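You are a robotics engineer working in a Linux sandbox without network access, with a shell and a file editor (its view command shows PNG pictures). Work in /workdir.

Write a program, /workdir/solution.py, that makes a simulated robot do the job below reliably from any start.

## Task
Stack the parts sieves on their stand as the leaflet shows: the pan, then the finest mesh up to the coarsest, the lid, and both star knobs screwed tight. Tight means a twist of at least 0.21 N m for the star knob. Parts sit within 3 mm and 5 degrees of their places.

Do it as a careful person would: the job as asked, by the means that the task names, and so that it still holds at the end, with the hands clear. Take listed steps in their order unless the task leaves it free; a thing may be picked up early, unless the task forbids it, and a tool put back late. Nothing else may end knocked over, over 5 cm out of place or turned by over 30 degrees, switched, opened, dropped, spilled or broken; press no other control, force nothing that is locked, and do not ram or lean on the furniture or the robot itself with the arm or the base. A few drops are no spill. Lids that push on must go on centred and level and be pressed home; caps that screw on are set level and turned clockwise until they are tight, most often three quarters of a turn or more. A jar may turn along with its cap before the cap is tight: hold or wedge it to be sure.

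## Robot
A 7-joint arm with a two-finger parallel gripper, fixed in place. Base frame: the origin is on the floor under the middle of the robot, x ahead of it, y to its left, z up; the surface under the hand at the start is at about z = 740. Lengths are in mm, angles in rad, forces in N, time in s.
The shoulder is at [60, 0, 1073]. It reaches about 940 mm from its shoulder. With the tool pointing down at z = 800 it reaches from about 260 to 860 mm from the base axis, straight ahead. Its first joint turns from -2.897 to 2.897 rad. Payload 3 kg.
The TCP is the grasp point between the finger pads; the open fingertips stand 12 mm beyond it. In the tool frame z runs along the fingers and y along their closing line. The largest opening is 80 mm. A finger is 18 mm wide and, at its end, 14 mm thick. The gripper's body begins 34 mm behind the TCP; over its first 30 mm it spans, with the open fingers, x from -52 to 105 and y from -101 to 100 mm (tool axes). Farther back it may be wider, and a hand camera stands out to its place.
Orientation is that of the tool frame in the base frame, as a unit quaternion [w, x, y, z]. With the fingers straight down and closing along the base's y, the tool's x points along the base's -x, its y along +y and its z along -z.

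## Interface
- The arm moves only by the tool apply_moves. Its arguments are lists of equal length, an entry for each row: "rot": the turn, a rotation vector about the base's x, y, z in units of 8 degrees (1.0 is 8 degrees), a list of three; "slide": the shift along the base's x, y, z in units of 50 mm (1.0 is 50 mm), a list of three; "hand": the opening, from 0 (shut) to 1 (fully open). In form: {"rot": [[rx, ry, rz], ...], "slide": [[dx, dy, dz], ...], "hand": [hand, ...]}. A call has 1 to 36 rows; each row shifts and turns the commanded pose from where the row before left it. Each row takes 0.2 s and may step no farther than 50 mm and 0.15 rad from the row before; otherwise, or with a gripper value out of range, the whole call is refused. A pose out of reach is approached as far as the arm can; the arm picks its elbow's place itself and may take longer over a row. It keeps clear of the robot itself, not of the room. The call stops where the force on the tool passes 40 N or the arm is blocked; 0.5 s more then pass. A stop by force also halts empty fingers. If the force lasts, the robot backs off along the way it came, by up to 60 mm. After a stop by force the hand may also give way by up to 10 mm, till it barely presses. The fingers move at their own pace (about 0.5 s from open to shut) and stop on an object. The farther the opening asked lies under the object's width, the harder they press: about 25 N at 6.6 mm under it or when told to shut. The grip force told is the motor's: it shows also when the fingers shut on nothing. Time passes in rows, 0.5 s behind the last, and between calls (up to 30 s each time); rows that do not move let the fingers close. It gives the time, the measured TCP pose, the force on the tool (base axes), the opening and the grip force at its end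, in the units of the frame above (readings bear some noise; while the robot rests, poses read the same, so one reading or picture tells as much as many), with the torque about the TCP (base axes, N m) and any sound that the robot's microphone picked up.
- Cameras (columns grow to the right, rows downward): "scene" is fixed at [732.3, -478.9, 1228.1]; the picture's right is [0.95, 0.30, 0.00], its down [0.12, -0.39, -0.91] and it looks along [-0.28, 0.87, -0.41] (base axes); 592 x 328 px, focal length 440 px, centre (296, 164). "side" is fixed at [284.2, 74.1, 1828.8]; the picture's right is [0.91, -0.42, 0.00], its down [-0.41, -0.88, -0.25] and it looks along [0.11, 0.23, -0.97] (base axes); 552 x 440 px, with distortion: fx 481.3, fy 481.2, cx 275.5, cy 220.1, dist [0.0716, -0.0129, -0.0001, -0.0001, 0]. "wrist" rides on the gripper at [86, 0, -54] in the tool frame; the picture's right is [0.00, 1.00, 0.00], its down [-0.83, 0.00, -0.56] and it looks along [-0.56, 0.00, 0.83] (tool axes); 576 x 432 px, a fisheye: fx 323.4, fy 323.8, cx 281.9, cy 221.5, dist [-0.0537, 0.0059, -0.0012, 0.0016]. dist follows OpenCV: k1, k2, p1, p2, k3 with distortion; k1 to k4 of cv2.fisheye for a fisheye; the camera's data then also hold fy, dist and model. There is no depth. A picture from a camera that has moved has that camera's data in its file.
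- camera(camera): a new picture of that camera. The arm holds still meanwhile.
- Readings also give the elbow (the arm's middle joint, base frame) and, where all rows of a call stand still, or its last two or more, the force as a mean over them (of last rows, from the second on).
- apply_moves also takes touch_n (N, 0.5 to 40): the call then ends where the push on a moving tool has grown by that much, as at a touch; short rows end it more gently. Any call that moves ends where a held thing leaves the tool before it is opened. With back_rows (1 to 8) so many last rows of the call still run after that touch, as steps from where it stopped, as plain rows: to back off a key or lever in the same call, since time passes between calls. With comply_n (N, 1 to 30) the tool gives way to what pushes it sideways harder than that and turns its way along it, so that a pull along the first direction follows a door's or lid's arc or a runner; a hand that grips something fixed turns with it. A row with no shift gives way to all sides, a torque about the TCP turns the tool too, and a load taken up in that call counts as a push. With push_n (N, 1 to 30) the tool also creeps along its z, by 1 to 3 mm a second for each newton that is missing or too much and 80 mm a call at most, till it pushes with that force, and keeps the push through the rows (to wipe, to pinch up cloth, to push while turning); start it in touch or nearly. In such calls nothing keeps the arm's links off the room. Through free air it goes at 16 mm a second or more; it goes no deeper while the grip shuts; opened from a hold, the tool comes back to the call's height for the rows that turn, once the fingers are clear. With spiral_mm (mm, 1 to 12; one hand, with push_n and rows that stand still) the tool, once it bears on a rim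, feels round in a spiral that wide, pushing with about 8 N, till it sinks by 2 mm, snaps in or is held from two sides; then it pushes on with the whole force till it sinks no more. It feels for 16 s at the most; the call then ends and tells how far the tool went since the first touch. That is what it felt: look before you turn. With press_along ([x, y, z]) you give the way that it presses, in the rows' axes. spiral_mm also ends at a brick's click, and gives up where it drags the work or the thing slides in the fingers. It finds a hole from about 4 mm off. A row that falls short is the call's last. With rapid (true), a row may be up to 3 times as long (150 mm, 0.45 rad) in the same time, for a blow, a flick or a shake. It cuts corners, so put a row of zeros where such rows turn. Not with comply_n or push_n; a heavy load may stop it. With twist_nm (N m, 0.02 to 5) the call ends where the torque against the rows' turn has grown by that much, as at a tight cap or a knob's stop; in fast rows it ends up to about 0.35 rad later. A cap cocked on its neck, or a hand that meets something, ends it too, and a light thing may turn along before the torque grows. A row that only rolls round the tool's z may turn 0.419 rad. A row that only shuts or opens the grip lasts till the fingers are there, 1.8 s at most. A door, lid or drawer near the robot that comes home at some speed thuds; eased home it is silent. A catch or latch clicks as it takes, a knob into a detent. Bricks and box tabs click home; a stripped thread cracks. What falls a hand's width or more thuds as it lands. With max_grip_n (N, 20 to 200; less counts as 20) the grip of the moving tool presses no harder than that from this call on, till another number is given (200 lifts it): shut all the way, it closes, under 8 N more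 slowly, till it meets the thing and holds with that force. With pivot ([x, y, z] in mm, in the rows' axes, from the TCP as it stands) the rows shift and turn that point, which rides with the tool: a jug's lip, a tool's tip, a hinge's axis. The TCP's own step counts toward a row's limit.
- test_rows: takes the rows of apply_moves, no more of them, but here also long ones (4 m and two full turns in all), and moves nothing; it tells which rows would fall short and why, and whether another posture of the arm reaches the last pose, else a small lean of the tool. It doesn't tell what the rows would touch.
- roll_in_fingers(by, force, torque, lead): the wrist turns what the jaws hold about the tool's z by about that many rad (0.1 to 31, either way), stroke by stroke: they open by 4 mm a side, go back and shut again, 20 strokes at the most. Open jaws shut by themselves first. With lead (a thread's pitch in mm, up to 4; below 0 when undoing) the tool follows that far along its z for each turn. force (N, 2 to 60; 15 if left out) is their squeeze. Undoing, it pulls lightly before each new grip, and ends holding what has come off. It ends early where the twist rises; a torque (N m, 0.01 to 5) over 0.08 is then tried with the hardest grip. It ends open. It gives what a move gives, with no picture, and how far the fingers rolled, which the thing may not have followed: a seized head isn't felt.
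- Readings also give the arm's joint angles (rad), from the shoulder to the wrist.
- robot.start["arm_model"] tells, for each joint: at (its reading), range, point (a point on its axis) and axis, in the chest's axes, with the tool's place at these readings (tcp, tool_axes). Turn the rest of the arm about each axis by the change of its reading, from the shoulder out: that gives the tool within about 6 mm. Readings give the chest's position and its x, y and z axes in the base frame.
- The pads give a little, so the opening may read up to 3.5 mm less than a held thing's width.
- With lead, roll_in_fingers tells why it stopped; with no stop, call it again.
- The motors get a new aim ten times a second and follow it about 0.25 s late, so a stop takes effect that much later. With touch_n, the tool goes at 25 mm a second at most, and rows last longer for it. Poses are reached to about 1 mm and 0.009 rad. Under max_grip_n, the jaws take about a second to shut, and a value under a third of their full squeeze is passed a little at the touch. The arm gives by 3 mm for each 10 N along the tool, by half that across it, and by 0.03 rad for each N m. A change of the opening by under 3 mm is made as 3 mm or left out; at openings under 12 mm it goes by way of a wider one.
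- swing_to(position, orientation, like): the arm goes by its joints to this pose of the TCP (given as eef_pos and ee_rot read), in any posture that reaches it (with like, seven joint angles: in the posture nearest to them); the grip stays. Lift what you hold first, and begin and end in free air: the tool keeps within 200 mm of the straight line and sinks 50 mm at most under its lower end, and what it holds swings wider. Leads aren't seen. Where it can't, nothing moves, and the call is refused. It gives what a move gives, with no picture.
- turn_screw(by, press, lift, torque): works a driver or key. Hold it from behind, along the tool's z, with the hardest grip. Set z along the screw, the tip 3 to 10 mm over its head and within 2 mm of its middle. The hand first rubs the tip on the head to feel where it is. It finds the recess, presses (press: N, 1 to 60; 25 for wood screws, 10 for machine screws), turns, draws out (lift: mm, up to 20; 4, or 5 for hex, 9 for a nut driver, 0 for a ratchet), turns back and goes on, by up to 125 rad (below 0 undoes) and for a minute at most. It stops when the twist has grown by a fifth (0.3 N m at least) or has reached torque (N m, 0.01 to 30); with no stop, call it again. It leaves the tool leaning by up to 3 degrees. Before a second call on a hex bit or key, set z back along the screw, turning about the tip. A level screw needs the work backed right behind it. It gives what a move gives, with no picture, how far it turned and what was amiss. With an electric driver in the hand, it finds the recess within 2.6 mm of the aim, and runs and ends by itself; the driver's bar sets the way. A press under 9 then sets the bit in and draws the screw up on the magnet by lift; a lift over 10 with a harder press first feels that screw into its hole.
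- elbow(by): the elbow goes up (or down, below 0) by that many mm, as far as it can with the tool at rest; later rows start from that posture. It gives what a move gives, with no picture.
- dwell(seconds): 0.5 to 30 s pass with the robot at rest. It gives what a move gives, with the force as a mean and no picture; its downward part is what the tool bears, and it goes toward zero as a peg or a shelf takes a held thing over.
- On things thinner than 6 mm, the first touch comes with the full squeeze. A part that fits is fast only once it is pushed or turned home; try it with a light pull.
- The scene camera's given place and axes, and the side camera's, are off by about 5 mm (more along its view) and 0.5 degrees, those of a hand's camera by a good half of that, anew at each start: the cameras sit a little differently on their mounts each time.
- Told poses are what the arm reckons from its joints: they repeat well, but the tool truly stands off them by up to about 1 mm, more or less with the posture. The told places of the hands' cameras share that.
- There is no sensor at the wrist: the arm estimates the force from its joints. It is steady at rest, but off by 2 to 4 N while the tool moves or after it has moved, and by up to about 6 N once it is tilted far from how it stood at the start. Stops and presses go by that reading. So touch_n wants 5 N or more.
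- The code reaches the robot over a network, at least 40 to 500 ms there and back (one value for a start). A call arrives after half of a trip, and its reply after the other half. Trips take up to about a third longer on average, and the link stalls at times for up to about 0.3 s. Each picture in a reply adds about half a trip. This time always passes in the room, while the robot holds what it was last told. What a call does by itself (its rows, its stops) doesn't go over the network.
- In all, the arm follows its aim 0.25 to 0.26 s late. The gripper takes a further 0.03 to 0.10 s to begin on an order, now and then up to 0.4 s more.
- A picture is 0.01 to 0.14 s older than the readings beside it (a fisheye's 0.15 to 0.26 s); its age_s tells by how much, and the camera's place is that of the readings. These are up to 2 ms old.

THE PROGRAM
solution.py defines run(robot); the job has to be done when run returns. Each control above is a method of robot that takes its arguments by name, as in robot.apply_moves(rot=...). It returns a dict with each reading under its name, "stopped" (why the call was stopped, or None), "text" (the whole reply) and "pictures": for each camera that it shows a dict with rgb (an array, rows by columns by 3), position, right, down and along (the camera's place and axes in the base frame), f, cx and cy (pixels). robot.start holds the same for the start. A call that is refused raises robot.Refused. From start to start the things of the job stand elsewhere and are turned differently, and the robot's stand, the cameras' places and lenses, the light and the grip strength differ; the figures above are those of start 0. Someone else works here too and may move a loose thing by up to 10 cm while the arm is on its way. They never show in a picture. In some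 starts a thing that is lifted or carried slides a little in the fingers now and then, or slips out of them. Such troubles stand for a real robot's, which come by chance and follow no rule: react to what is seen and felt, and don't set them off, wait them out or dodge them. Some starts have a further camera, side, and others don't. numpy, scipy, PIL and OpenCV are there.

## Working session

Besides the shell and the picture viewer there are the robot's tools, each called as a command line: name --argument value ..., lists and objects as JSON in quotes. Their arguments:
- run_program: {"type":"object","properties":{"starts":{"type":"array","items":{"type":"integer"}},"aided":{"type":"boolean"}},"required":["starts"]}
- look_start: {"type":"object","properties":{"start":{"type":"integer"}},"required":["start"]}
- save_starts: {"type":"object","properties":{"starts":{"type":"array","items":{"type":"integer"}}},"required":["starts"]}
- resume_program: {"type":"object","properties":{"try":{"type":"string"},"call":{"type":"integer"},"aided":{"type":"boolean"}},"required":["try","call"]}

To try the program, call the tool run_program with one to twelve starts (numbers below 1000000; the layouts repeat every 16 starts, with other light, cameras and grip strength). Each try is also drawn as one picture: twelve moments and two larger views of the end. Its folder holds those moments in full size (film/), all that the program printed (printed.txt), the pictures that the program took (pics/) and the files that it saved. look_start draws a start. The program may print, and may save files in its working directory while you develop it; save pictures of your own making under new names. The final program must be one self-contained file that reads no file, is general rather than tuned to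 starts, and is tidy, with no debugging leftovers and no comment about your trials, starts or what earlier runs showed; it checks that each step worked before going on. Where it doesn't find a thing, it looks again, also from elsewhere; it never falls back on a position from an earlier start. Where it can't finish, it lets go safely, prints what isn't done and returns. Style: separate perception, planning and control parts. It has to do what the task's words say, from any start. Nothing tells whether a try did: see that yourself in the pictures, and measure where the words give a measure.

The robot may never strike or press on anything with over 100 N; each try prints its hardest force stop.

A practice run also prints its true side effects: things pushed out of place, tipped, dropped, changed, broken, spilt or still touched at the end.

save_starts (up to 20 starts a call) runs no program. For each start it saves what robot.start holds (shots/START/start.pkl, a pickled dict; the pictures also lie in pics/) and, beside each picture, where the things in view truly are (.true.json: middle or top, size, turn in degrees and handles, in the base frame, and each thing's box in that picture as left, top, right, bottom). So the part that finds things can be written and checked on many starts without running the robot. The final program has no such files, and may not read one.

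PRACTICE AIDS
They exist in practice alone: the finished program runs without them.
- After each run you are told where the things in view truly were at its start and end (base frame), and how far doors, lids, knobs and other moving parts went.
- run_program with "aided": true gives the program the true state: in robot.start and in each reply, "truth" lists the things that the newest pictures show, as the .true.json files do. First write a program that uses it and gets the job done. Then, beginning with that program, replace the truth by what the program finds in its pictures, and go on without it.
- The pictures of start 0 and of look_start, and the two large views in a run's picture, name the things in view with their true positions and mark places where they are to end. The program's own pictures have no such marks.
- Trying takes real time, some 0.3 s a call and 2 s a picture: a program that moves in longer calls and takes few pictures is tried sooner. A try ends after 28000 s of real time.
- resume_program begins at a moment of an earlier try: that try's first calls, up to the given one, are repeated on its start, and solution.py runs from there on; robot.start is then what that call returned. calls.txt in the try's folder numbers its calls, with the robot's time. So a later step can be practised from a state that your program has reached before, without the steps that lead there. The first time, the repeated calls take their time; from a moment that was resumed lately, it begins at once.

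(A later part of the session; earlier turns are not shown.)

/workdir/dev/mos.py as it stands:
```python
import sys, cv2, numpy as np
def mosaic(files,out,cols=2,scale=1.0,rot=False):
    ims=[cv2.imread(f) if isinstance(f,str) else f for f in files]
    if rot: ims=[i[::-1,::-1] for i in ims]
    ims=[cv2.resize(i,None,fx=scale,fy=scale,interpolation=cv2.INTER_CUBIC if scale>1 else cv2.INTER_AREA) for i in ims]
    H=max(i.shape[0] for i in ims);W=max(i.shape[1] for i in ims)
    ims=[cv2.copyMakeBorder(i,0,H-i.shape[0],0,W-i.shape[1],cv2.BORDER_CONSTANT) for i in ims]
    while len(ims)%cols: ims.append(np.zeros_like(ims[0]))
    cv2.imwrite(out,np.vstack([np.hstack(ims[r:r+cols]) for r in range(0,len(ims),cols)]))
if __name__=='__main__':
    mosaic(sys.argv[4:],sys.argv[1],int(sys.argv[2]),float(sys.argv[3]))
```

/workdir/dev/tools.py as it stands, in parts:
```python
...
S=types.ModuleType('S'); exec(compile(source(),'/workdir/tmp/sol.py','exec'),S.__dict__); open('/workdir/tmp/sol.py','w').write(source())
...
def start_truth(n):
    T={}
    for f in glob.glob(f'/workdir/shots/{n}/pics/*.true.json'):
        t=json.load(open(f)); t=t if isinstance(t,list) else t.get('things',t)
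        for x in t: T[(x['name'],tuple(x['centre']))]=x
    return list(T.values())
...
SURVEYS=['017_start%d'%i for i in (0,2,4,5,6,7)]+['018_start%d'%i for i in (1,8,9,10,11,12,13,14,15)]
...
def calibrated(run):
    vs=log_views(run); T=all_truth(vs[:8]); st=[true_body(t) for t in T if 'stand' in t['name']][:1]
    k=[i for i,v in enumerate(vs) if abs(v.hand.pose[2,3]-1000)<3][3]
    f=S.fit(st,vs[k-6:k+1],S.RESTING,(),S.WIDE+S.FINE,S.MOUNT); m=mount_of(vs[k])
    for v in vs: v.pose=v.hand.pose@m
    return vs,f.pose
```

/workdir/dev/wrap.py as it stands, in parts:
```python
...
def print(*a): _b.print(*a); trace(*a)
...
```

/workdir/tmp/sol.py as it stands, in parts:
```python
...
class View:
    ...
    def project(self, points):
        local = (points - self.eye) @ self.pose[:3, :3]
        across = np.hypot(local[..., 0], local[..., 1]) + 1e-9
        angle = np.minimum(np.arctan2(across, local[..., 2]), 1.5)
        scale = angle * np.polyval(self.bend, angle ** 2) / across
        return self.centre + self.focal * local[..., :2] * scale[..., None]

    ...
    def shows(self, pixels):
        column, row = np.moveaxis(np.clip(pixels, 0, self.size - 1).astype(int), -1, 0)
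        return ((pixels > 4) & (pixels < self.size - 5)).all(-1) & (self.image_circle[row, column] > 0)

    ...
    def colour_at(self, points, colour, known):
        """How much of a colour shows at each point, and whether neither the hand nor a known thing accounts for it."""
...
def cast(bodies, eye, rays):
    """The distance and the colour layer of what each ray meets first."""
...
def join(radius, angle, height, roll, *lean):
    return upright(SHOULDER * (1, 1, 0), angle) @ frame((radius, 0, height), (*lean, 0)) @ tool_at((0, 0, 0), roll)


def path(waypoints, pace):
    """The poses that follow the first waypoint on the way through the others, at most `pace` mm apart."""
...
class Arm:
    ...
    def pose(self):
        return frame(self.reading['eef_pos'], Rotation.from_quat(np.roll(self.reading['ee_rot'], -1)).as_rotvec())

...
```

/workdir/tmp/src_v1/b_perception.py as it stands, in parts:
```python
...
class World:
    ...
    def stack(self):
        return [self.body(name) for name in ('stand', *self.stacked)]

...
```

```bash
cd /workdir; cat src/e_job.py; cat dev/wrap.py; cat dev/tools.py
```

```text
# ======================================================================================================
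# The job
# ======================================================================================================

MOST_SETBACKS, MOST_IN_VAIN = 40, 4
SNUG, TIGHT = 0.28, 0.35  # N m; the job asks for 0.21, and the reading is only good to about 0.1


class Job:
    def __init__(self, robot):
        self.arm, self.world = Arm(robot), World()
        self.held, self.grip = None, None  # the part in the fingers, and its pose in the tool frame
        self.twists = {}  # what each knob has taken once it was tight
        self.in_vain = 0  # setbacks since a part was last in the fingers
        self.confirmed = False

    # ---- moving

    def room(self):
        obstacles = self.world.bodies(self.held)
        if self.held:
            return Room(obstacles, self.arm.gap, Body(KINDS[self.held].shape, self.grip))
        if 'stand' in self.world.poses and any(name not in self.world.poses for name in self.world.loose()[:1]):
            obstacles.append(Body(HEAP, self.world.poses['stand']))
        return Room(obstacles, self.arm.opening)

    def travel(self, goals, approach=lambda goal: goal):
        """Goes to the approach of the first goal that has a clear way, and gives that goal, if there is one."""
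        room = self.room()
        for goal in itertools.islice(goals, 20):
            near = approach(goal)
            stops = stops_round_stand(self.world, near, self.grip) if self.held else ()
            route = next(routes(self.arm.aim, near, room, stops), None) if room.round_all(near) > 3 else None
            if route and self.arm.can_move(*route, goal):
                self.arm.move(*route)
                return goal
        return None

    def back_off(self):
        """Lets go and draws the hand out along the fingers."""
        self.held = None
        self.arm.set_fingers(min(max(self.arm.opening, self.arm.gap + 16), WIDEST))
        self.arm.move(drawn_back(self.arm.aim), pace=SLOW)

    # ---- looking

    def overview(self, angle):
        target = SHOULDER * (1, 1, 0) + 620 * level(angle) + TABLE * UP
        self.travel([viewpoint(self.arm.mount, target, 480, angle, radians(15))])
        return self.arm.look()

    def overviews(self, middle):
        turns = radians([-28, 0, 28]) * (1 if bearing(self.arm.aim[:3, 3]) < middle else -1)
        return [self.overview(middle + turn) for turn in turns]

    def calibrate(self, stand, views):
        """Fits the stand and the camera's seat on the hand together. Tells whether they agree."""
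        for view in views:
            view.pose = view.hand.pose @ self.arm.mount
        found = fit([Body(STAND, stand)], views, RESTING, (), WIDE + FINE, MOUNT)
        note('calibrate', found)
        if found.support > SURE:
            self.arm.mount = inv(views[0].hand.pose) @ views[0].pose
            self.world.move_stand(found.pose)
        return found.support > SURE

    def survey(self):
        """Finds the stand, calibrates the camera on it and notes where the other things are."""
        arm, world = self.arm, self.world
        for angle in bearing(arm.pose[:3, 3]) + radians([0, -35, 35, -70, 70]):
            found = search_table(KINDS['stand'], [self.overview(angle)], [])
            if found.support > LIKELY:
                middle = bearing(found.pose[:3, 3])
                views = self.overviews(middle)
                if self.calibrate(found.pose, views):
                    break
        else:
            raise Setback('the stand was not found')
        leaflet = search_leaflet(world.poses['stand'], views, world.bodies())
        if leaflet.support > LIKELY:
            world.poses['leaflet'] = leaflet.pose
        close = []
        for turn in radians([-80, 0, 90, 170]):
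            self.travel([tool_at(world.poses['stand'][:3, 3] + 260 * UP - 40 * level(middle), middle + turn)])
            close.append(arm.look())
        self.calibrate(world.poses['stand'], views + close)
        world.first_places = [world.poses[name][:3, 3] for name in PARTS if world.see_part(name, views, LIKELY)]

    def inspect(self, name, spot):
        """Looks closely at a place from two sides. Tells whether the part lies there."""
        views = []
        for turns in radians([(-30, -70, 0), (70, 110, 150)]):
            if self.travel(lookouts(self.world, self.arm.mount, spot, turns, 140 + extent(KINDS[name].shape))) is not None:
                views.append(self.arm.look())
        return bool(views) and self.world.see_tumbled(name, spot, views)

    def search(self, name):
        """Looks for a lost part all over the table, and checks on the other things meanwhile."""
        world, tried = self.world, []
        middle = bearing(world.poses['stand'][:3, 3])
        views = self.overviews(middle)
        world.see_stand(views)
        for other in world.loose():
            if other != name and not world.see_part(other, views, LIKELY):
                note('not seen', other)
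        for turns in ((), radians([-60, 60])):
            views += [self.overview(middle + turn) for turn in turns]
            spots = world.spots_for(name, views)
            note('spots', [('%.2f' % spot.score, spot.place.round()) for spot in spots[:6]])
            fresh = (spot.place for spot in spots if all(norm(spot.place - old) > 40 for old in tried))
            for spot in itertools.islice(fresh, 3):
                tried.append(spot)
                if self.inspect(name, spot):
                    return
        raise Setback(f'the {name} was not found')

    def see_held(self):
        """Measures how the part sits in the fingers. Gives the view."""
        view = self.arm.look()
        part = Body(KINDS[self.held].shape, view.hand.pose @ self.grip)
        found = track([part], [view], IN_HAND, self.world.bodies(self.held))
        note('held', self.held, found._replace(pose=inv(part.pose) @ found.pose))
        if found.support < LIKELY or not self.has_hold_of(self.held):
            raise Setback(f'the {self.held} is not in the fingers as it should be')
        self.world.poses[self.held], self.grip = found.pose, inv(view.hand.pose) @ found.pose
        return view

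    def has_hold_of(self, name):
        return -3 < self.arm.gap - KINDS[name].width < 6

    # ---- handling

    def take(self, name, grasp):
        """Moves the open fingers round a part and shuts them."""
        if self.arm.move(grasp, pace=CREEP, touch_n=8):
            raise Setback(f'the fingers met something on their way to the {name}')
        self.arm.set_fingers(0)
        if not self.has_hold_of(name):
            raise Setback(f'the fingers missed the {name}')

    def pick(self, name):
        arm, world = self.arm, self.world
        arm.opening = opening_for(name)
        for _ in range(4):
            before = world.poses[name]
            planned = self.travel(grasps(world, name), drawn_back)
            if planned is None:
                raise Setback(f'there is no room to take the {name}')
            if not world.see_part(name, [arm.look()]):
                raise Setback(f'the {name} is not where it was')
            grasp = world.poses[name] @ inv(before) @ planned
            if norm((grasp - planned)[:3, 3]) < 5 and norm(turn_between(grasp, planned)) < 0.15:
                break
        else:
            raise Setback(f'the {name} cannot be made out well enough')
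        arm.move(drawn_back(grasp), drawn_back(grasp, 35), pace=SLOW)
        self.take(name, grasp)
        self.held, self.grip, self.in_vain = name, inv(grasp) @ world.poses[name], 0
        arm.shift(lift_for(world, name) * UP, pace=SLOW)
        self.see_held()

    def set_down(self):
        """Puts the held part on a vacant place or, if there is no way to one, on whatever is under it."""
        arm, room = self.arm, self.room()
        self.travel(resting_poses(self.world, arm.aim, self.grip, room), lambda tool: nudged(tool, 15 * UP))
        arm.shift((TABLE - 3 - place(arm.pose, room.load)[:, 2].min()) * UP, pace=CREEP, touch_n=6)
        self.world.poses[self.held] = arm.pose @ self.grip
        self.back_off()

    def carry(self):
        """Brings the held part over its place."""
        room, height = self.room(), 45 if self.held == 'lid' else 20
        goals = (tool for tool in seating_poses(self.world, self.held, self.grip) if room.round_hand(tool) > 1)
        if self.travel(goals, lambda tool: nudged(tool, height * UP)) is None:
            raise Setback(f'the {self.held} has to be taken another way')

    def lower(self):
        """Looks at the held part and the stand, lines them up and lowers the part until it touches."""
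        arm = self.arm
        if not self.world.see_stand([self.see_held()]):
            raise Setback('the stand is not where it was')
        tool = lined_up(self.world, self.held, arm.pose, self.grip)
        arm.adjust(nudged(tool, (arm.pose[2, 3] - tool[2, 3]) * UP))
        touched = arm.shift((tool[2, 3] - 5 - arm.pose[2, 3]) * UP, pace=CREEP, touch_n=6)
        note('depth', arm.pose[:3, 3] - tool[:3, 3])
        return touched

    def seat(self):
        """Puts the held ring or lid into its place."""
        arm, height = self.arm, self.arm.aim[2, 3]
        for _ in range(4):
            self.lower()
            self.see_held()
            if in_place(self.world, self.held):
                return
            arm.shift((height - arm.aim[2, 3]) * UP, pace=SLOW)
        raise Setback(f'the {self.held} does not go in')

    def catch_thread(self):
        """Turns the held knob on the tip of its rod. Tells whether it then withstands a pull."""
        arm, seat = self.arm, seat_of(self.world, self.held)
        before = stroke_left(arm.aim)
        arm.turn(min(before, np.pi), TURN, (arm.aim @ self.grip)[:3, 3], push_n=5, twist_nm=TIGHT)
        arm.aim = arm.pose
        sunk = THREAD_PITCH * (before - stroke_left(arm.pose)) / (2 * np.pi)
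        self.world.poses[self.held] = upright(seat[:3, 3] - sunk * UP, heading((arm.pose @ self.grip)[:3, 0]))
        return arm.shift(6 * UP, pace=1.5, touch_n=6)

    def set_on_rod(self):
        """Puts the held knob on its rod and starts its thread."""
        above = self.arm.aim
        for _ in range(4):
            if self.lower() and self.catch_thread():
                return
            self.arm.move(nudged(self.arm.aim, (above[2, 3] - self.arm.aim[2, 3]) * UP), above)
        raise Setback(f'the thread of the {self.held} does not catch')

    def resume_on_rod(self, name):
        """Starts the thread of a knob that was found on its rod."""
        self.go_to_knob(name)
        self.take(name, screwing_pose(self.world.poses[name]))
        self.held, self.grip = name, inv(self.arm.aim) @ self.world.poses[name]
        if not self.catch_thread():
            self.arm.shift(15 * UP, pace=SLOW)
            self.set_on_rod()

    def install(self, name):
        arm, world = self.arm, self.world
        if name not in world.poses:
            self.search(name)
        if not in_place(world, name):
            self.pick(name)
            self.carry()
            self.set_on_rod() if name in KNOBS else self.seat()
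        elif name in KNOBS:
            self.resume_on_rod(name)
        if self.held:
            self.back_off()
            view = arm.look()
            world.see_stand([view])
            released = world.poses[name]
            if not (world.see_part(name, [view]) and in_place(world, name)):
                raise Setback(f'the {name} does not sit in its place')
            if name in KNOBS:
                world.poses[name] = released
        world.stacked.append(name)

    # ---- screwing

    def go_to_knob(self, name):
        self.arm.opening = opening_for(name)
        if self.travel([screwing_pose(self.world.poses[name])], drawn_back) is None:
            raise Setback(f'there is no way to the {name}')
        if not self.world.see_stand([self.arm.look()]):
            raise Setback('the stand is not where it was')
        self.arm.move(drawn_back(screwing_pose(self.world.poses[name]), 20), pace=SLOW)

    def turn_knob(self, name, angle, pace, **feel):
        """Turns a knob in the fingers, after taking it anew if the wrist needs that. Tells whether it resisted."""
        arm, world = self.arm, self.world
        if not self.has_hold_of(name) or stroke_left(arm.aim) < min(angle, 1):
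            tool = screwing_pose(world.poses[name])
            arm.set_fingers(opening_for(name))
            arm.turn(stroke_left(arm.aim) - stroke_left(tool), SPIN)
            self.take(name, tool)
        before = stroke_left(arm.pose)
        resisted = arm.turn(min(angle, stroke_left(arm.aim)), pace, **feel)
        turned = before - stroke_left(arm.pose)
        world.poses[name] = nudged(world.poses[name], -THREAD_PITCH * turned / (2 * np.pi) * UP, -turned * UP)
        return resisted

    def screw_down(self, name, depth):
        """Screws a knob until it is that far below the rod's tip. Tells whether it became snug before."""
        def turn_left():
            return 2 * np.pi * (self.world.poses[name][2, 3] - (TABLE + ROD_HEIGHT - depth)) / THREAD_PITCH

        self.go_to_knob(name)
        snug = False
        while not snug and turn_left() > 0.5:
            snug = self.turn_knob(name, turn_left(), SPIN, twist_nm=SNUG)
        note('screwed', name, snug, TABLE + ROD_HEIGHT - self.world.poses[name][2, 3])
        self.back_off()
        return snug

    def tighten(self, name):
        """Turns a snug knob on in small steps, until it has twice been felt to take the full twist."""
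        self.go_to_knob(name)
        felt = []
        for _ in range(25):
            self.turn_knob(name, 0.13, TURN)
            felt.append(self.arm.twist)
            note('twist', name, felt[-1])
            if sum(twist > TIGHT for twist in felt) == 2:
                self.twists[name] = felt[-1]
                self.back_off()
                return
        self.world.stacked.remove(name)
        raise Setback(f'the {name} does not get tight')

    def screw_home(self):
        """Screws the knobs down by turns, so that the lid stays level, and tightens them by turns."""
        self.twists, turning = {}, KNOBS[::-1]
        for depth in THREAD_END + np.array([-1.2, -0.5, 0.2, 0.9, 1.8, 3.0]):
            turning = [name for name in turning if not self.screw_down(name, depth)]
        for name in (*KNOBS, KNOBS[0]):
            self.tighten(name)

    # ---- the whole

    def recover(self):
        """Frees the hand after a setback, and forgets where the part in question is."""
        try:
            if self.held:
                self.arm.set_fingers(0)
            if self.held and self.has_hold_of(self.held):
                self.set_down()
            else:
                self.back_off()
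        except Setback as setback:
            print(f'While letting go: {setback}.')
            self.held = None
        for name in self.world.loose()[:1]:
            self.world.poses.pop(name, None)

    def work(self):
        for _ in range(MOST_SETBACKS):
            try:
                if 'stand' not in self.world.poses:
                    self.survey()
                for name in self.world.loose():
                    self.install(name)
                self.screw_home()
                self.confirmed = self.world.see_stand([self.overview(bearing(self.world.poses['stand'][:3, 3]))])
                return
            except Setback as setback:
                print(f'Setback: {setback}.')
                self.recover()
            self.in_vain += 1
            if self.in_vain > MOST_IN_VAIN:
                return

    def report(self):
        missing = [f'the {name} is not in its place' for name in self.world.loose()]
        missing += [f'the {name} is not tight' for name in KNOBS if name in self.world.stacked and name not in self.twists]
        if missing or not self.confirmed:
            print('Not done: ' + '; '.join(missing or ['the finished stack does not look as it should']) + '.')
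        else:
            print('Done. The knobs took ' + ' and '.join(f'{twist:.2f}' for twist in self.twists.values()) + ' N m.')


def run(robot):
    job = Job(robot)
    job.work()
    job.report()


import time as _time, pickle as _pickle, builtins as _b
_out = open('trace.txt', 'w')
_t0 = _time.time()
def trace(*a): _b.print('%4.0f' % (_time.time() - _t0), *a, file=_out, flush=True)
def print(*a): _b.print(*a); trace(*a)
np.set_printoptions(suppress=True, precision=2, linewidth=200)
def note(*a):
    trace('   ', *[('%.2f/%d' % x[1:] + (' p %s yaw %.1f tilt %s' % (x.pose[:3, 3], np.degrees(heading(x.pose[:3, 0])), np.degrees(x.pose[:2, 2])) if x.pose is not None else '')) if isinstance(x, Fit) else x for x in a])
class _Spy:
    def __init__(s, robot):
        s._r = robot; s.start = robot.start; s.Refused = robot.Refused; s.log = [('start', {}, robot.start)]
    def __getattr__(s, name):
        def call(**kw):
            r = getattr(s._r, name)(**kw); s.log.append((name, kw, r))
            n = len(s.log) - 1
            if name == 'camera': trace('#%d pic %d' % (n, sum(x[0] == 'camera' for x in s.log) - 1), *[(t['name'][:9], t['centre'][:2], t['foot_top_z'][0], t['yaw'], t['tilt']) for t in r.get('truth', []) if norm(np.subtract(t['centre'], r['pictures']['wrist']['position'])) < 190])
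            elif name == 'test_rows': trace('#%d test %s' % (n, r['text'][:160].replace('\n', ' '))) if 'would fall short' in r else 0
            else: trace('#%d %s %s %s -> t %.1f %s F %s M %s gap %.1f/%.0f %s' % (n, name[:5], len(kw.get('rot', [])), {k: v for k, v in kw.items() if k not in ('rot', 'slide', 'hand')} or '', r['clock'], r['eef_pos'], r['ft_force'], r['moment'], r['finger_gap'], r['grasp_force'], (r['stopped'] or '')[:70]), [x[:150] for x in r['text'].split('\n') if x.split(':')[0] in ('fingers rolled', 'strokes') or 'sound' in x or 'heard' in x or 'reach' in x or 'spiral' in x] or '')
            return r
        return call
_run = run
def run(robot):
    spy = _Spy(robot)
    try: _run(spy)
    finally: _pickle.dump(spy.log, open('log.pkl', 'wb'))
import sys, json, glob, pickle, types, cv2, numpy as np
sys.path.insert(0,'/workdir/dev')
from mos import mosaic
np.set_printoptions(suppress=True,linewidth=200,precision=2)
def source(): return ''.join(open(f).read() for f in sorted(glob.glob('/workdir/src/[a-z]_*.py')))
S=types.ModuleType('S'); exec(compile(source(),'/workdir/tmp/sol.py','exec'),S.__dict__); open('/workdir/tmp/sol.py','w').write(source())
def leaf_pose(c,yaw):
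    p=S.upright([0,0,0],np.radians(yaw))@S.frame(rotvec=[-S.LEAFLET_LEAN,0,0]); 
    return p
def true_body(t):
    n=t['name']; c=t['centre']; y=np.radians(t['yaw']); z=t['foot_top_z'][0]
    if 'leaflet' in n: return None
    sh=S.STAND if 'stand' in n else S.LID if 'lid' in n else S.KNOB if 'knob' in n else S.ring_shape(n.split()[0].replace('grey','pale')) if ('sieve' in n or 'pan' in n) else None
    return sh and S.Body(sh,S.upright([c[0],c[1],z],y))
def pixel_rays(pic):
    h,w=pic['rgb'].shape[:2]; uv=np.stack(np.meshgrid(np.arange(w),np.arange(h)),-1).reshape(-1,2).astype(float)
    q=(uv-[pic['cx'],pic['cy']])/[pic['f'],pic.get('fy',pic['f'])]
    if pic.get('model')=='fisheye':
        k=pic['dist']; rd=np.hypot(*q.T)+1e-9; t=rd.copy()
        for _ in range(8): t=rd/(1+t*t*(k[0]+t*t*(k[1]+t*t*(k[2]+t*t*k[3]))))
        d=np.c_[q*(np.sin(t)/rd)[:,None],np.cos(t)]
    else: d=np.c_[q,np.ones(len(q))]; d/=np.linalg.norm(d,axis=1,keepdims=True)
    return d
def tool_pose(r):
    q=r['ee_rot']; return S.frame(r['eef_pos'],S.Rotation.from_quat([*q[1:],q[0]]).as_rotvec())
def cam_pose(pic):
    p=np.eye(4); u,_,vt=np.linalg.svd(np.array([pic['right'],pic['down'],pic['along']]).T); p[:3,:3]=u@vt; p[:3,3]=pic['position']; return p
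def render(pic,bodies,cam=None):
    cam=cam_pose(pic) if cam is None else cam; d=pixel_rays(pic)@cam[:3,:3].T
    best=np.full(len(d),np.inf); lab=np.full(len(d),-1); names=[]
    for bi,b in enumerate(bodies):
        I=np.linalg.inv(b.pose); o=S.place(I,cam[:3,3]); r=d@I[:3,:3].T
        for s in b.shape:
            t=s.hit(o,r); m=t<best; best[m]=t[m]; lab[m]=len(names); names.append((bi,s.colour))
    return lab.reshape(pic['rgb'].shape[:2]),names
def contour(pic,lab,zoom=2):
    im=cv2.resize(pic['rgb'][...,::-1].copy(),None,fx=zoom,fy=zoom,interpolation=cv2.INTER_CUBIC); L=cv2.resize(lab.astype(np.int16),None,fx=zoom,fy=zoom,interpolation=cv2.INTER_NEAREST)
    e=(L!=np.roll(L,1,0))|(L!=np.roll(L,1,1)); im[e]=(255,255,0); return im
def start_truth(n):
    T={}
    for f in glob.glob(f'/workdir/shots/{n}/pics/*.true.json'):
        t=json.load(open(f)); t=t if isinstance(t,list) else t.get('things',t)
        for x in t: T[(x['name'],tuple(x['centre']))]=x
    return list(T.values())
def mkview(c,r,mount=np.eye(4)):
    a=r.get('arm',r); v=S.View(r['pictures'][c],S.Body(S.hand_shape(a['finger_gap']),tool_pose(a)),mount); v.pic=r['pictures'][c]; v.truth=r.get('truth'); v.arm=a; return v
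def views_of(run,mount=np.eye(4)): return [mkview(c,r,mount) for c,r in pickle.load(open(f'/workdir/runs/{run}/shots.pkl','rb')) if c=='wrist']
def draw(v,group,others=(),reach=1,zoom=2,box=None):
    im=cv2.resize(v.pic['rgb'][...,::-1].copy(),None,fx=zoom,fy=zoom,interpolation=cv2.INTER_CUBIC)
    e=S.match_edges(v,group,others,reach); uv=v.project(e.points); err=S.misfit(e,e.points)
    for p,t,f,c,r in zip(uv,e.targets,e.found,e.coloured,err):
        q=tuple(int(round(x)) for x in (p+.5)*zoom-.5)
        col=((0,255,0) if c else (255,255,0)) if f and abs(r)<1.5 else ((0,0,255) if c else (255,0,255))
        cv2.circle(im,q,1 if zoom<3 else 2,col,-1)
    if box is not None and len(uv):
        c=((uv.min(0)+uv.max(0))/2*zoom).astype(int); M=np.float32([[1,0,box-c[0]],[0,1,box-c[1]]]); im=cv2.warpAffine(im,M,(2*box,2*box))
    return im
def pp(p): return 'p %s yaw %.1f tilt %s'%(p[:3,3],np.degrees(S.heading(p[:3,0])),np.degrees(p[:2,2]))
def classes(v):
    cols=np.array([(0,0,255),(0,255,0),(0,255,255),(255,0,0),(200,200,200),(40,70,110),(0,128,255)],float)
    im=v.layers[...,3:10]@cols; k=v.layers[...,10:11]; return (im*(1-k)+k*np.array([255,0,255])).astype(np.uint8)
_s=pickle.load(open('/workdir/shots/0/start.pkl','rb')); CAM_IN_TOOL=np.linalg.inv(tool_pose(_s))@cam_pose(_s['pictures']['wrist'])
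def mkview(c,r,mount=np.eye(4)):
    pic=r['pictures'][c]; a=r.get('arm',r); tool=cam_pose(pic)@np.linalg.inv(CAM_IN_TOOL)
    v=S.View(pic,S.Body(S.hand_shape(a.get('finger_gap',80)),tool),mount); v.pic=pic; v.truth=r.get('truth'); v.arm=a; return v
NOMINAL=CAM_IN_TOOL.copy(); NOMINAL[:3,3]=(86,0,-54)
def mkview(c,r,mount=None):
    pic=r['pictures'][c]; a=r.get('arm',r)
    tool=tool_pose(a) if 'ee_rot' in a else S.frame([1.5,.15,-.35])@cam_pose(pic)@np.linalg.inv(NOMINAL)
    v=S.View(pic,S.Body(S.hand_shape(a.get('finger_gap',80)),tool),NOMINAL if mount is None else mount); v.pic=pic; v.truth=r.get('truth'); v.arm=a; return v
def views_of(run,mount=None): return [mkview(c,r,mount) for c,r in pickle.load(open(f'/workdir/runs/{run}/shots.pkl','rb')) if c=='wrist']
def mount_of(v): return np.linalg.inv(v.hand.pose)@v.pose
def pm(m): d=np.linalg.inv(NOMINAL)@m; return '%s %s'%(d[:3,3],S.Rotation.from_matrix(d[:3,:3]).as_rotvec()*100)

def log_of(run): return pickle.load(open(f'/workdir/runs/{run}/log.pkl','rb'))
def log_views(run,mount=None):
    out=[]; L=log_of(run)
    pic=L[0][2]['pictures']['wrist']; m0=np.linalg.inv(tool_pose(L[0][2]))@cam_pose(pic)
    for i,(n,kw,r) in enumerate(L):
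        if 'eef_pos' in r: arm=r
        if n=='camera':
            r['arm']=arm; v=mkview('wrist',r,m0 if mount is None else mount); v.call=i; out.append(v)
    return out
def all_truth(vs):
    T={}
    for v in vs:
        for t in v.truth or []: T[(t['name'],tuple(t['centre']))]=t
    return list(T.values())
def classes(v):
    cols=np.array([(0,0,255),(0,255,0),(0,255,255),(255,0,0),(0,128,255),(40,70,110),(255,255,255),(90,0,90)],float)
    return (v.layers[...,3:11]@cols).astype(np.uint8)
SURVEYS=['017_start%d'%i for i in (0,2,4,5,6,7)]+['018_start%d'%i for i in (1,8,9,10,11,12,13,14,15)]

S.note=lambda *a:None
def calibrated(run):
    vs=log_views(run); T=all_truth(vs[:8]); st=[true_body(t) for t in T if 'stand' in t['name']][:1]
    k=[i for i,v in enumerate(vs) if abs(v.hand.pose[2,3]-1000)<3][3]
    f=S.fit(st,vs[k-6:k+1],S.RESTING,(),S.WIDE+S.FINE,S.MOUNT); m=mount_of(vs[k])
    for v in vs: v.pose=v.hand.pose@m
    return vs,f.pose
```

```bash
cd /workdir; ls runs; ls shots; ls tmp | head -80; cat tmp/t2.py; cat dev/mos.py; cat dev/mk
```

```text
002_start0
003_start0
004_start0
005_start0
006_start0
007_start0
008_start0
009_start0
009_start1
009_start13
009_start16
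009_start2
009_start5
009_start7
009_start9
010_start0
011_start0
012_start0
013_start0
014_start0
015_start0
016_start0
017_start0
017_start1
017_start2
017_start3
017_start4
017_start5
017_start6
017_start7
018_start1
018_start10
018_start11
018_start12
018_start13
018_start14
018_start15
018_start3
018_start8
018_start9
019_start1
020_start1
021_start1
022_start0
022_start13
022_start3
022_start9
0
1
10
11
12
13
14
15
2
3
4
5
6
7
8
9
a.png
b.png
cal0.npy
mount0.npy
moved.py
o0
o1
scene_0.png
scene_1.png
side_0.png
side_1.png
sol.py
src_v1
t1.py
t2.py
t3.py
t4.py
t5.py
wrist_0.png
wrist_1.png
import sys,time; sys.path.insert(0,'/workdir/dev')
from tools import *
key={'stand':'stand','pan':'pan','fine sieve':'fine','medium sieve':'medium','coarse sieve':'coarse','lid':'lid','first knob':'knob','second knob':'knob'}
for run in SURVEYS[int(sys.argv[1])::2]:
    vs=log_views(run); T=all_truth(vs); t0=time.time()
    f0=S.search_table(S.KINDS['stand'],vs[:1],[])
    f=S.search_table(S.KINDS['stand'],vs[-7:-4],[])
    g=S.fit([S.Body(S.STAND,f.pose)],vs[-7:],S.RESTING,reaches=S.NEAR+S.FINE,mount_freedom=S.MOUNT)
    out='%s first %.2f/%d d%.0f | %.2f | %s'%(run,f0.support,f0.count,np.linalg.norm((f0.pose-g.pose)[:3,3]) if f0.count else -1,f.support,pm(mount_of(vs[-1])))
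    known=[]
    for n,k in S.KINDS.items():
        f=g if n=='stand' else S.search_table(k,vs[-7:-4],known)
        if f.pose is None: out+='\n   MISSING '+n; continue
        known.append(S.Body(k.shape,f.pose))
        if n=='stand': known.append(S.Body(S.LEAFLET,S.search_leaflet(g.pose,vs[-7:-4],known).pose))
        e=min([(f.pose[:2,3]-t['centre'][:2],S.wrap(np.degrees(S.heading(f.pose[:3,0]))-t['yaw'],60 if 'knob' in n else 180)) for t in T if key[n] in t['name']],key=lambda e:np.linalg.norm(e[0]))
        out+=('\n   ' if n=='stand' else ' | ')+'%s %.2f/%d %.1f%s'%(key[n][:4],f.support,f.count,np.linalg.norm(e[0]),' y%.0f'%e[1] if len(k.yaws)>1 else '')
    f3=S.search_table(k,vs[-7:-4],known); out+=' | none %.2f/%d'%f3[1:]; f=S.search_leaflet(g.pose,vs[-7:-4],known[:1]); L=[t for t in T if 'leaf' in t['name']]
    yaw=S.heading(f.pose[:3,0]); c=f.pose[:3,3]+96*S.level(yaw+np.pi/2)
    print(out+' | leaf %.2f/%d'%f[1:],(c[:2]-L[0]['centre'][:2]).round() if L else '', round(np.degrees(yaw)-L[0]['yaw']) if L else '','%.0fs'%(time.time()-t0),flush=True)
import sys, cv2, numpy as np
def mosaic(files,out,cols=2,scale=1.0,rot=False):
    ims=[cv2.imread(f) if isinstance(f,str) else f for f in files]
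    if rot: ims=[i[::-1,::-1] for i in ims]
    ims=[cv2.resize(i,None,fx=scale,fy=scale,interpolation=cv2.INTER_CUBIC if scale>1 else cv2.INTER_AREA) for i in ims]
    H=max(i.shape[0] for i in ims);W=max(i.shape[1] for i in ims)
    ims=[cv2.copyMakeBorder(i,0,H-i.shape[0],0,W-i.shape[1],cv2.BORDER_CONSTANT) for i in ims]
    while len(ims)%cols: ims.append(np.zeros_like(ims[0]))
    cv2.imwrite(out,np.vstack([np.hstack(ims[r:r+cols]) for r in range(0,len(ims),cols)]))
if __name__=='__main__':
    mosaic(sys.argv[4:],sys.argv[1],int(sys.argv[2]),float(sys.argv[3]))
cd /workdir; cat src/[a-z]_*.py $1 dev/wrap.py > solution.py
```

```bash
cd /workdir; python3 - <<'E'
import sys; sys.path.insert(0,'dev')
from tools import *
for n in range(16):
    try: T=start_truth(n)
    except Exception as e: print(n,e); continue
    print(n, ' | '.join('%s %s r%.0f'%(t['name'][:12],np.round(t['centre'][:2]).astype(int).tolist(),np.hypot(t['centre'][0]-60,t['centre'][1])) for t in sorted({t['name']+str(np.round(t['centre'])):t for t in T}.values(),key=lambda t:t['name'])))
E
```

```text
0 blue sieve l [284, 665] r702 | green medium [688, 231] r669 | grey catch p [504, 171] r476 | leaflet [703, 588] r871 | red coarse s [228, 487] r515 | sieve stand [435, 407] r553 | star knob [453, 554] r679 | star knob [671, 96] r618 | yellow fine  [103, 611] r613
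1 blue sieve l [331, 660] r713 | green medium [584, 139] r542 | grey catch p [699, 252] r687 | red coarse s [236, 489] r520 | sieve stand [435, 407] r553 | star knob [616, 373] r670 | star knob [547, 443] r658 | yellow fine  [81, 692] r692
2 blue sieve l [407, 620] r710 | green medium [755, 22] r695 | grey catch p [586, 81] r532 | red coarse s [281, 436] r489 | star knob [643, 177] r609 | star knob [419, 226] r424 | yellow fine  [152, 616] r623
3 blue sieve l [709, 294] r712 | green medium [576, -346] r621 | grey catch p [557, -117] r511 | red coarse s [560, 304] r585 | sieve stand [645, 80] r590 | star knob [756, -143] r711 | star knob [793, 104] r740 | yellow fine  [553, 517] r714
4 blue sieve l [355, 710] r769 | green medium [795, 147] r750 | grey catch p [537, 157] r502 | leaflet [678, 569] r840 | red coarse s [216, 490] r514 | sieve stand [470, 371] r553 | star knob [698, 308] r708 | star knob [612, 296] r626 | yellow fine  [86, 590] r591
5 blue sieve l [411, 583] r681 | green medium [705, -40] r646 | grey catch p [866, 70] r809 | red coarse s [366, 262] r403 | star knob [679, 178] r644 | star knob [532, 124] r488 | yellow fine  [163, 545] r555
6 blue sieve l [417, 607] r704 | green medium [869, 108] r816 | grey catch p [664, 242] r651 | red coarse s [221, 429] r458 | sieve stand [505, 336] r558 | star knob [734, 333] r752 | star knob [555, 103] r506 | yellow fine  [128, 585] r589
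7 blue sieve l [773, 198] r740 | green medium [713, -368] r750 | grey catch p [535, -215] r521 | red coarse s [566, 198] r543 | sieve stand [645, -20] r585 | star knob [496, 16] r436 | star knob [594, -367] r648 | yellow fine  [542, 409] r632
8 blue sieve l [130, 794] r797 | green medium [577, 85] r524 | grey catch p [359, 232] r378 | red coarse s [31, 569] r570 | sieve stand [258, 442] r484 | star knob [413, 441] r565 | star knob [491, 370] r568 | yellow fine  [-106, 692] r712
9 blue sieve l [396, 816] r882 | green medium [779, 128] r730 | grey catch p [625, 210] r603 | red coarse s [347, 510] r585 | sieve stand [541, 442] r653 | star knob [741, 407] r793 | star knob [494, 276] r514 | yellow fine  [201, 660] r675
10 blue sieve l [424, 610] r710 | green medium [775, 47] r717 | grey catch p [551, 40] r493 | red coarse s [268, 340] r399 | sieve stand [470, 230] r470 | star knob [556, 304] r582 | star knob [642, -51] r584 | yellow fine  [119, 506] r509
11 blue sieve l [288, 668] r706 | green medium [681, 133] r635 | grey catch p [517, 240] r516 | red coarse s [196, 530] r547 | star knob [665, 294] r673 | star knob [568, 423] r661 | yellow fine  [33, 660] r661
12 blue sieve l [743, 215] r716 | green medium [549, -461] r672 | grey catch p [653, -256] r646 | red coarse s [543, 105] r494 | sieve stand [645, -70] r589 | star knob [768, -246] r750 | star knob [657, -346] r690 | yellow fine  [600, 375] r657
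13 blue sieve l [355, 703] r762 | green medium [769, 111] r718 | grey catch p [597, 191] r570 | leaflet [715, 552] r857 | red coarse s [241, 494] r526 | sieve stand [435, 407] r553 | star knob [321, 298] r396 | star knob [670, 307] r683 | yellow fine  [124, 589] r592
14 blue sieve l [297, 731] r768 | green medium [723, 195] r691 | grey catch p [485, 238] r487 | red coarse s [143, 633] r638 | star knob [667, 458] r760 | star knob [572, 398] r648 | yellow fine  [53, 791] r791
15 blue sieve l [310, 670] r715 | green medium [672, 112] r622 | grey catch p [590, 321] r620 | red coarse s [165, 544] r554 | star knob [698, 367] r736 | star knob [825, 207] r793 | yellow fine  [54, 758] r758
```

```bash
cd /workdir; python3 dev/mos.py tmp/a.png 4 0.8 $(for n in 0 2 3 5 7 8 9 10 12 13 14 15; do ls shots/$n/pics/*scene.png; done); ls runs/022_start3 runs/022_start3/pics | head -60
```

```text
runs/022_start3:
calls.txt
film
film.png
log.pkl
pics
printed.txt
solution.py
trace.txt

runs/022_start3/pics:
000_scene.json
000_scene.png
000_side.json
000_side.png
000_wrist.json
000_wrist.png
003_wrist.json
003_wrist.png
007_wrist.json
007_wrist.png
010_wrist.json
010_wrist.png
014_wrist.json
014_wrist.png
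017_wrist.json
017_wrist.png
021_wrist.json
021_wrist.png
024_wrist.json
024_wrist.png
028_wrist.json
028_wrist.png
032_wrist.json
032_wrist.png
039_wrist.json
039_wrist.png
042_wrist.json
042_wrist.png
046_wrist.json
046_wrist.png
050_wrist.json
050_wrist.png
053_wrist.json
053_wrist.png
060_wrist.json
060_wrist.png
064_wrist.json
064_wrist.png
067_wrist.json
067_wrist.png
071_wrist.json
071_wrist.png
075_wrist.json
075_wrist.png
081_wrist.json
081_wrist.png
085_wrist.json
085_wrist.png
088_wrist.json
```

View /workdir/tmp/a.png

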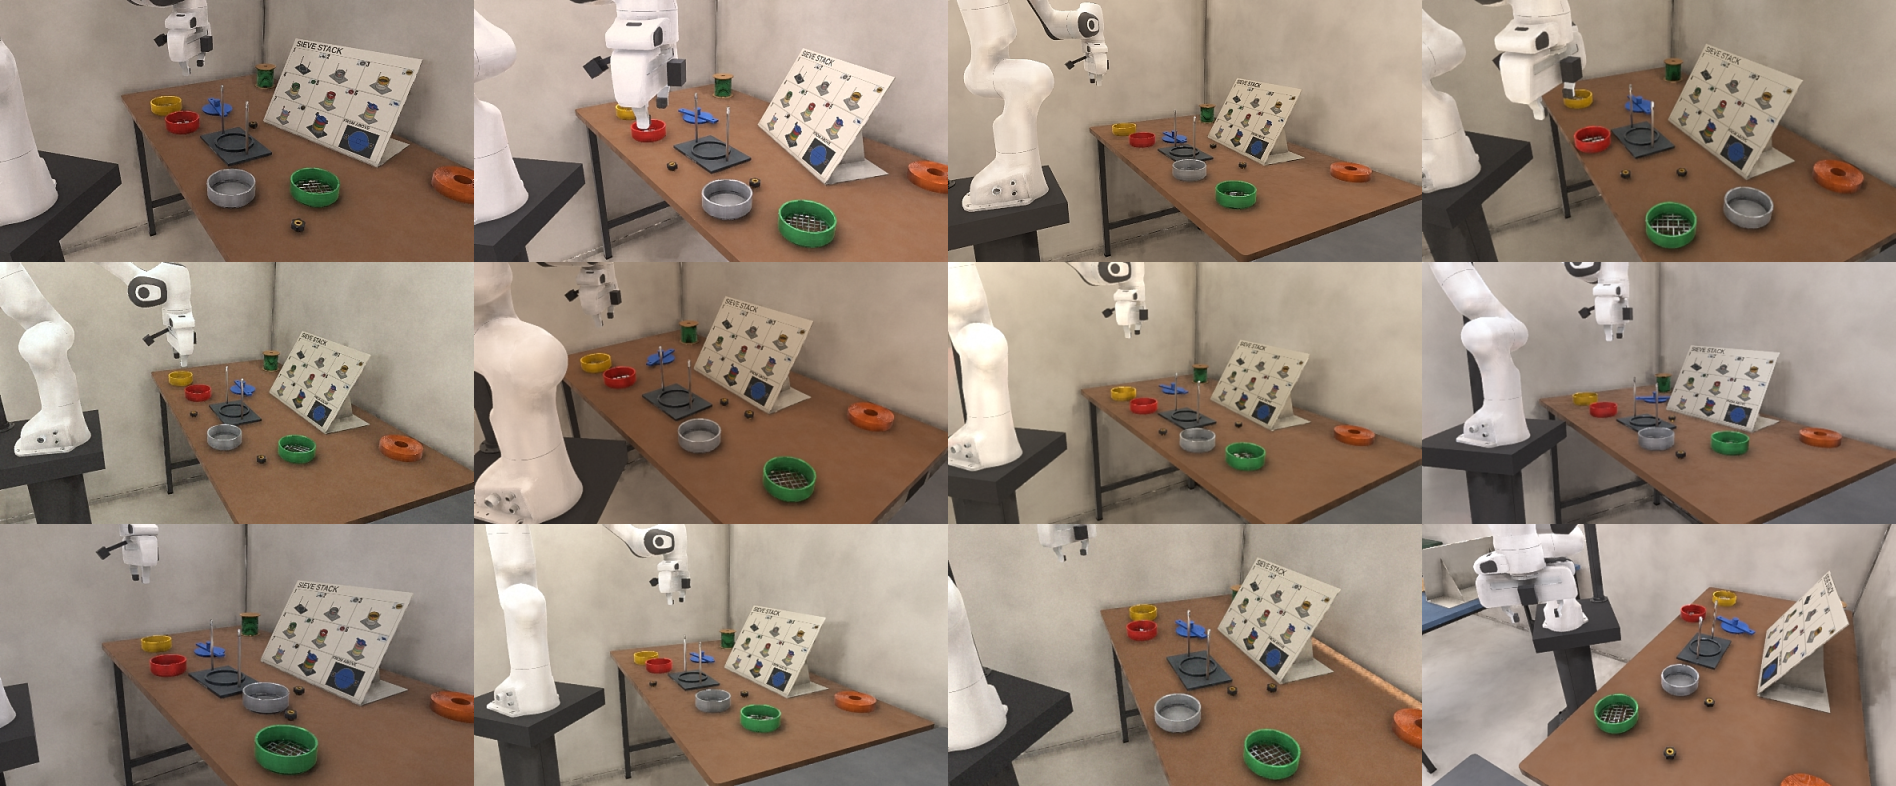

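```bash
cd /workdir; cat > tmp/t6.py <<'E'
import sys,time; sys.path.insert(0,'/workdir/dev')
from tools import *
ims=[]
for run in SURVEYS+['022_start3']:
    try: vs,stand=calibrated(run)
    except Exception as e: print(run,e); continue
    k=[i for i,v in enumerate(vs) if abs(v.hand.pose[2,3]-1000)<3][3]
    ov=vs[k-6:k-3]
    xs=np.arange(-500,1300,5.);ys=np.arange(-900,1300,5.)
    G=np.stack(np.meshgrid(xs,ys,[740.]),-1)[:,:,0].reshape(-1,3)
    am=np.zeros(len(G));w=np.zeros(len(G)); rgb=np.zeros((len(G),3))
    for v in ov:
        s,c=v.colour_at(G,'table',[])
        px=v.project(G); c=v.shows(px)&(S.cast([v.hand],v.eye,(G-v.eye)/np.linalg.norm(G-v.eye,axis=1)[:,None])[0]>1e5)
        am+=s*c;w+=c
    m=(am/(w+1e-6)).reshape(len(ys),len(xs)); im=np.dstack([m*255,m*255,m*255]).astype(np.uint8); im[w.reshape(m.shape)==0]=(90,40,0)
    cv2.circle(im,(int((60+500)/5),180),4,(0,0,255),-1)
    im=im[::-1].copy(); cv2.putText(im,run,(5,15),0,.5,(0,255,0)); ims.append(im)
mosaic(ims,'tmp/a.png',6,0.9)
E
python3 tmp/t6.py
```

```text
(no output)
```

View /workdir/tmp/a.png

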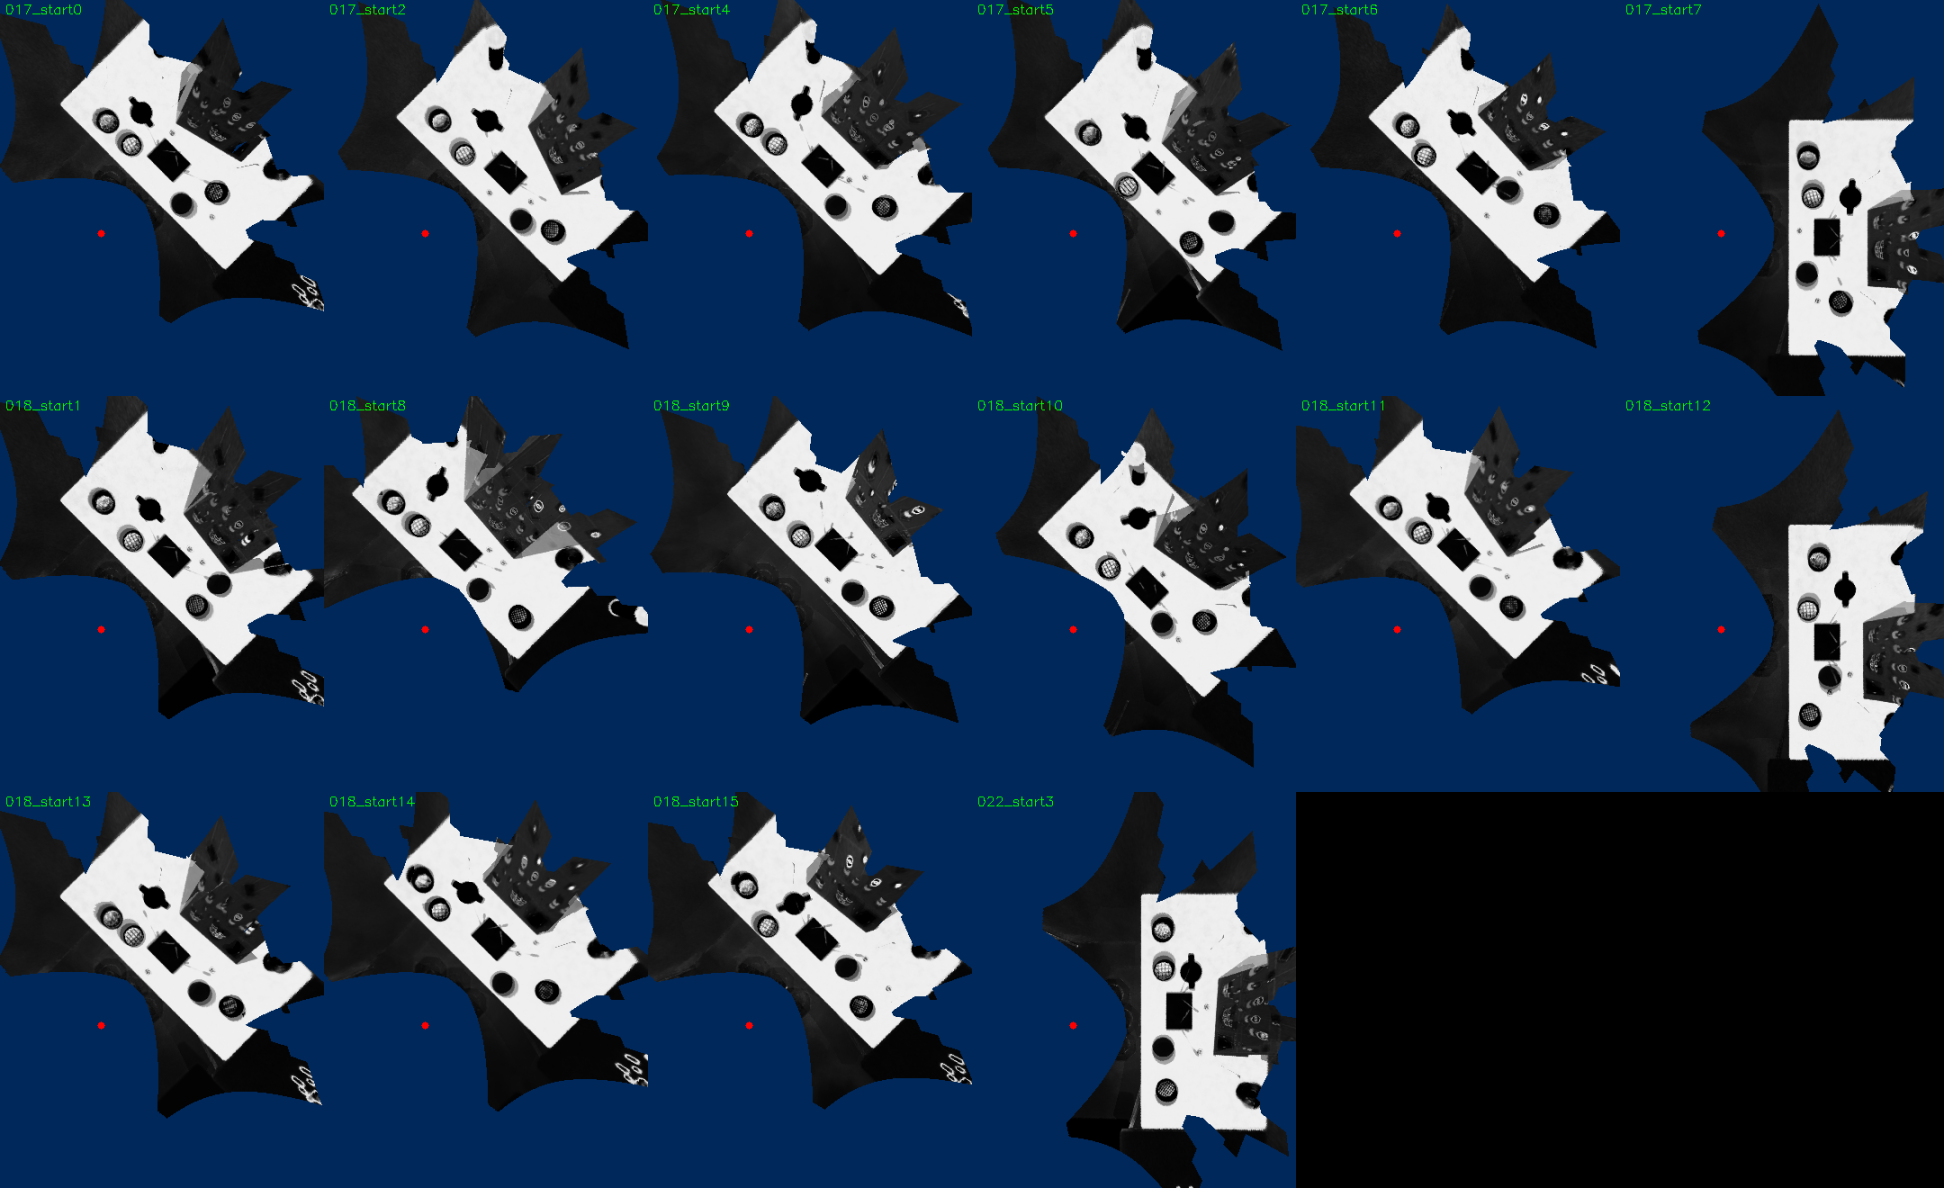

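```bash
cd /workdir; grep -n "screwed\|twist first\|twist second" runs/022_start13/trace.txt | cut -c1-80 | head -70 | awk '{printf "%s %s %s %s %s | ", $2,$3,$4,$6,$7; if (NR%4==0) print ""}'; echo; grep -n "screwed\|twist first\|twist second" runs/022_start0/trace.txt | cut -c1-80; tail -5 runs/022_start0/printed.txt
```

```text
404 screwed second False 7.301347759883015 | 511 screwed first False 7.300145325311291 | 527 screwed second False 8.000913204904236 | 544 screwed first False 8.00238690210233 | 
562 screwed second False 8.699379545014722 | 580 screwed first False 8.699792971791794 | 592 screwed second True 8.769062801002292 | 602 screwed first True 8.84697047875602 | 
612 twist first 0.09  | 613 twist first 0.07  | 615 twist first -0.21  | 617 twist first 0.5900000000000001  | 
618 twist first 0.27  | 620 twist first 0.5700000000000001  | 629 twist second 0.13999999999999999  | 631 twist second 0.03  | 
632 twist second 0.009999999999999995  | 634 twist second 0.39  | 635 twist second 0.26  | 637 twist second 0.24  | 
639 twist second 0.3  | 640 twist second -0.09000000000000001  | 642 twist second -0.2  | 644 twist second 0.27999999999999997  | 
645 twist second 0.32  | 647 twist second 0.13999999999999999  | 648 twist second 0.04999999999999999  | 650 twist second -0.16  | 
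652 twist second 0.35  | 653 twist second 0.22999999999999998  | 655 twist second 0.16999999999999998  | 657 twist second -0.030000000000000006  | 
658 twist second -0.1  | 660 twist second 0.25  | 662 twist second 0.13999999999999999  | 664 twist second 0.2  | 
665 twist second -0.010000000000000009  | 667 twist second -0.15000000000000002  | 669 twist second 0.26  | 
302: 421     screwed second knob False 7.3003545335781155
339: 513     screwed first knob False 7.300382743225441
351: 529     screwed second knob False 8.001467996879228
363: 545     screwed first knob False 7.999259225224364
375: 561     screwed second knob False 8.700339731351733
387: 575     screwed first knob False 8.699254022789546
399: 586     screwed second knob True 8.786619377334773
411: 595     screwed first knob True 8.83495394061049
423: 604     twist first knob 0.45999999999999996
425: 605     twist first knob 0.37
437: 613     twist second knob 0.33
439: 614     twist second knob 0.09
441: 615     twist second knob 0.12
443: 616     twist second knob 0.46
445: 617     twist second knob 0.31
447: 619     twist second knob 0.15
449: 620     twist second knob 0.24999999999999997
451: 621     twist second knob 0.16999999999999998
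453: 622     twist second knob 0.52
465: 632     twist first knob 0.26
467: 633     twist first knob 0.15999999999999998
469: 634     twist first knob -0.07
471: 636     twist first knob 0.31
473: 637     twist first knob 0.32
475: 638     twist first knob 0.15999999999999998
477: 639     twist first knob 0.13
479: 641     twist first knob -0.060000000000000005
481: 642     twist first knob 0.45
483: 643     twist first knob 0.38
Setback: the fingers missed the fine sieve.
Setback: stopped in row 3: the held thing left the tool; the commanded pose is now the measured one.
Done. The knobs took 0.38 and 0.52 N m.
```

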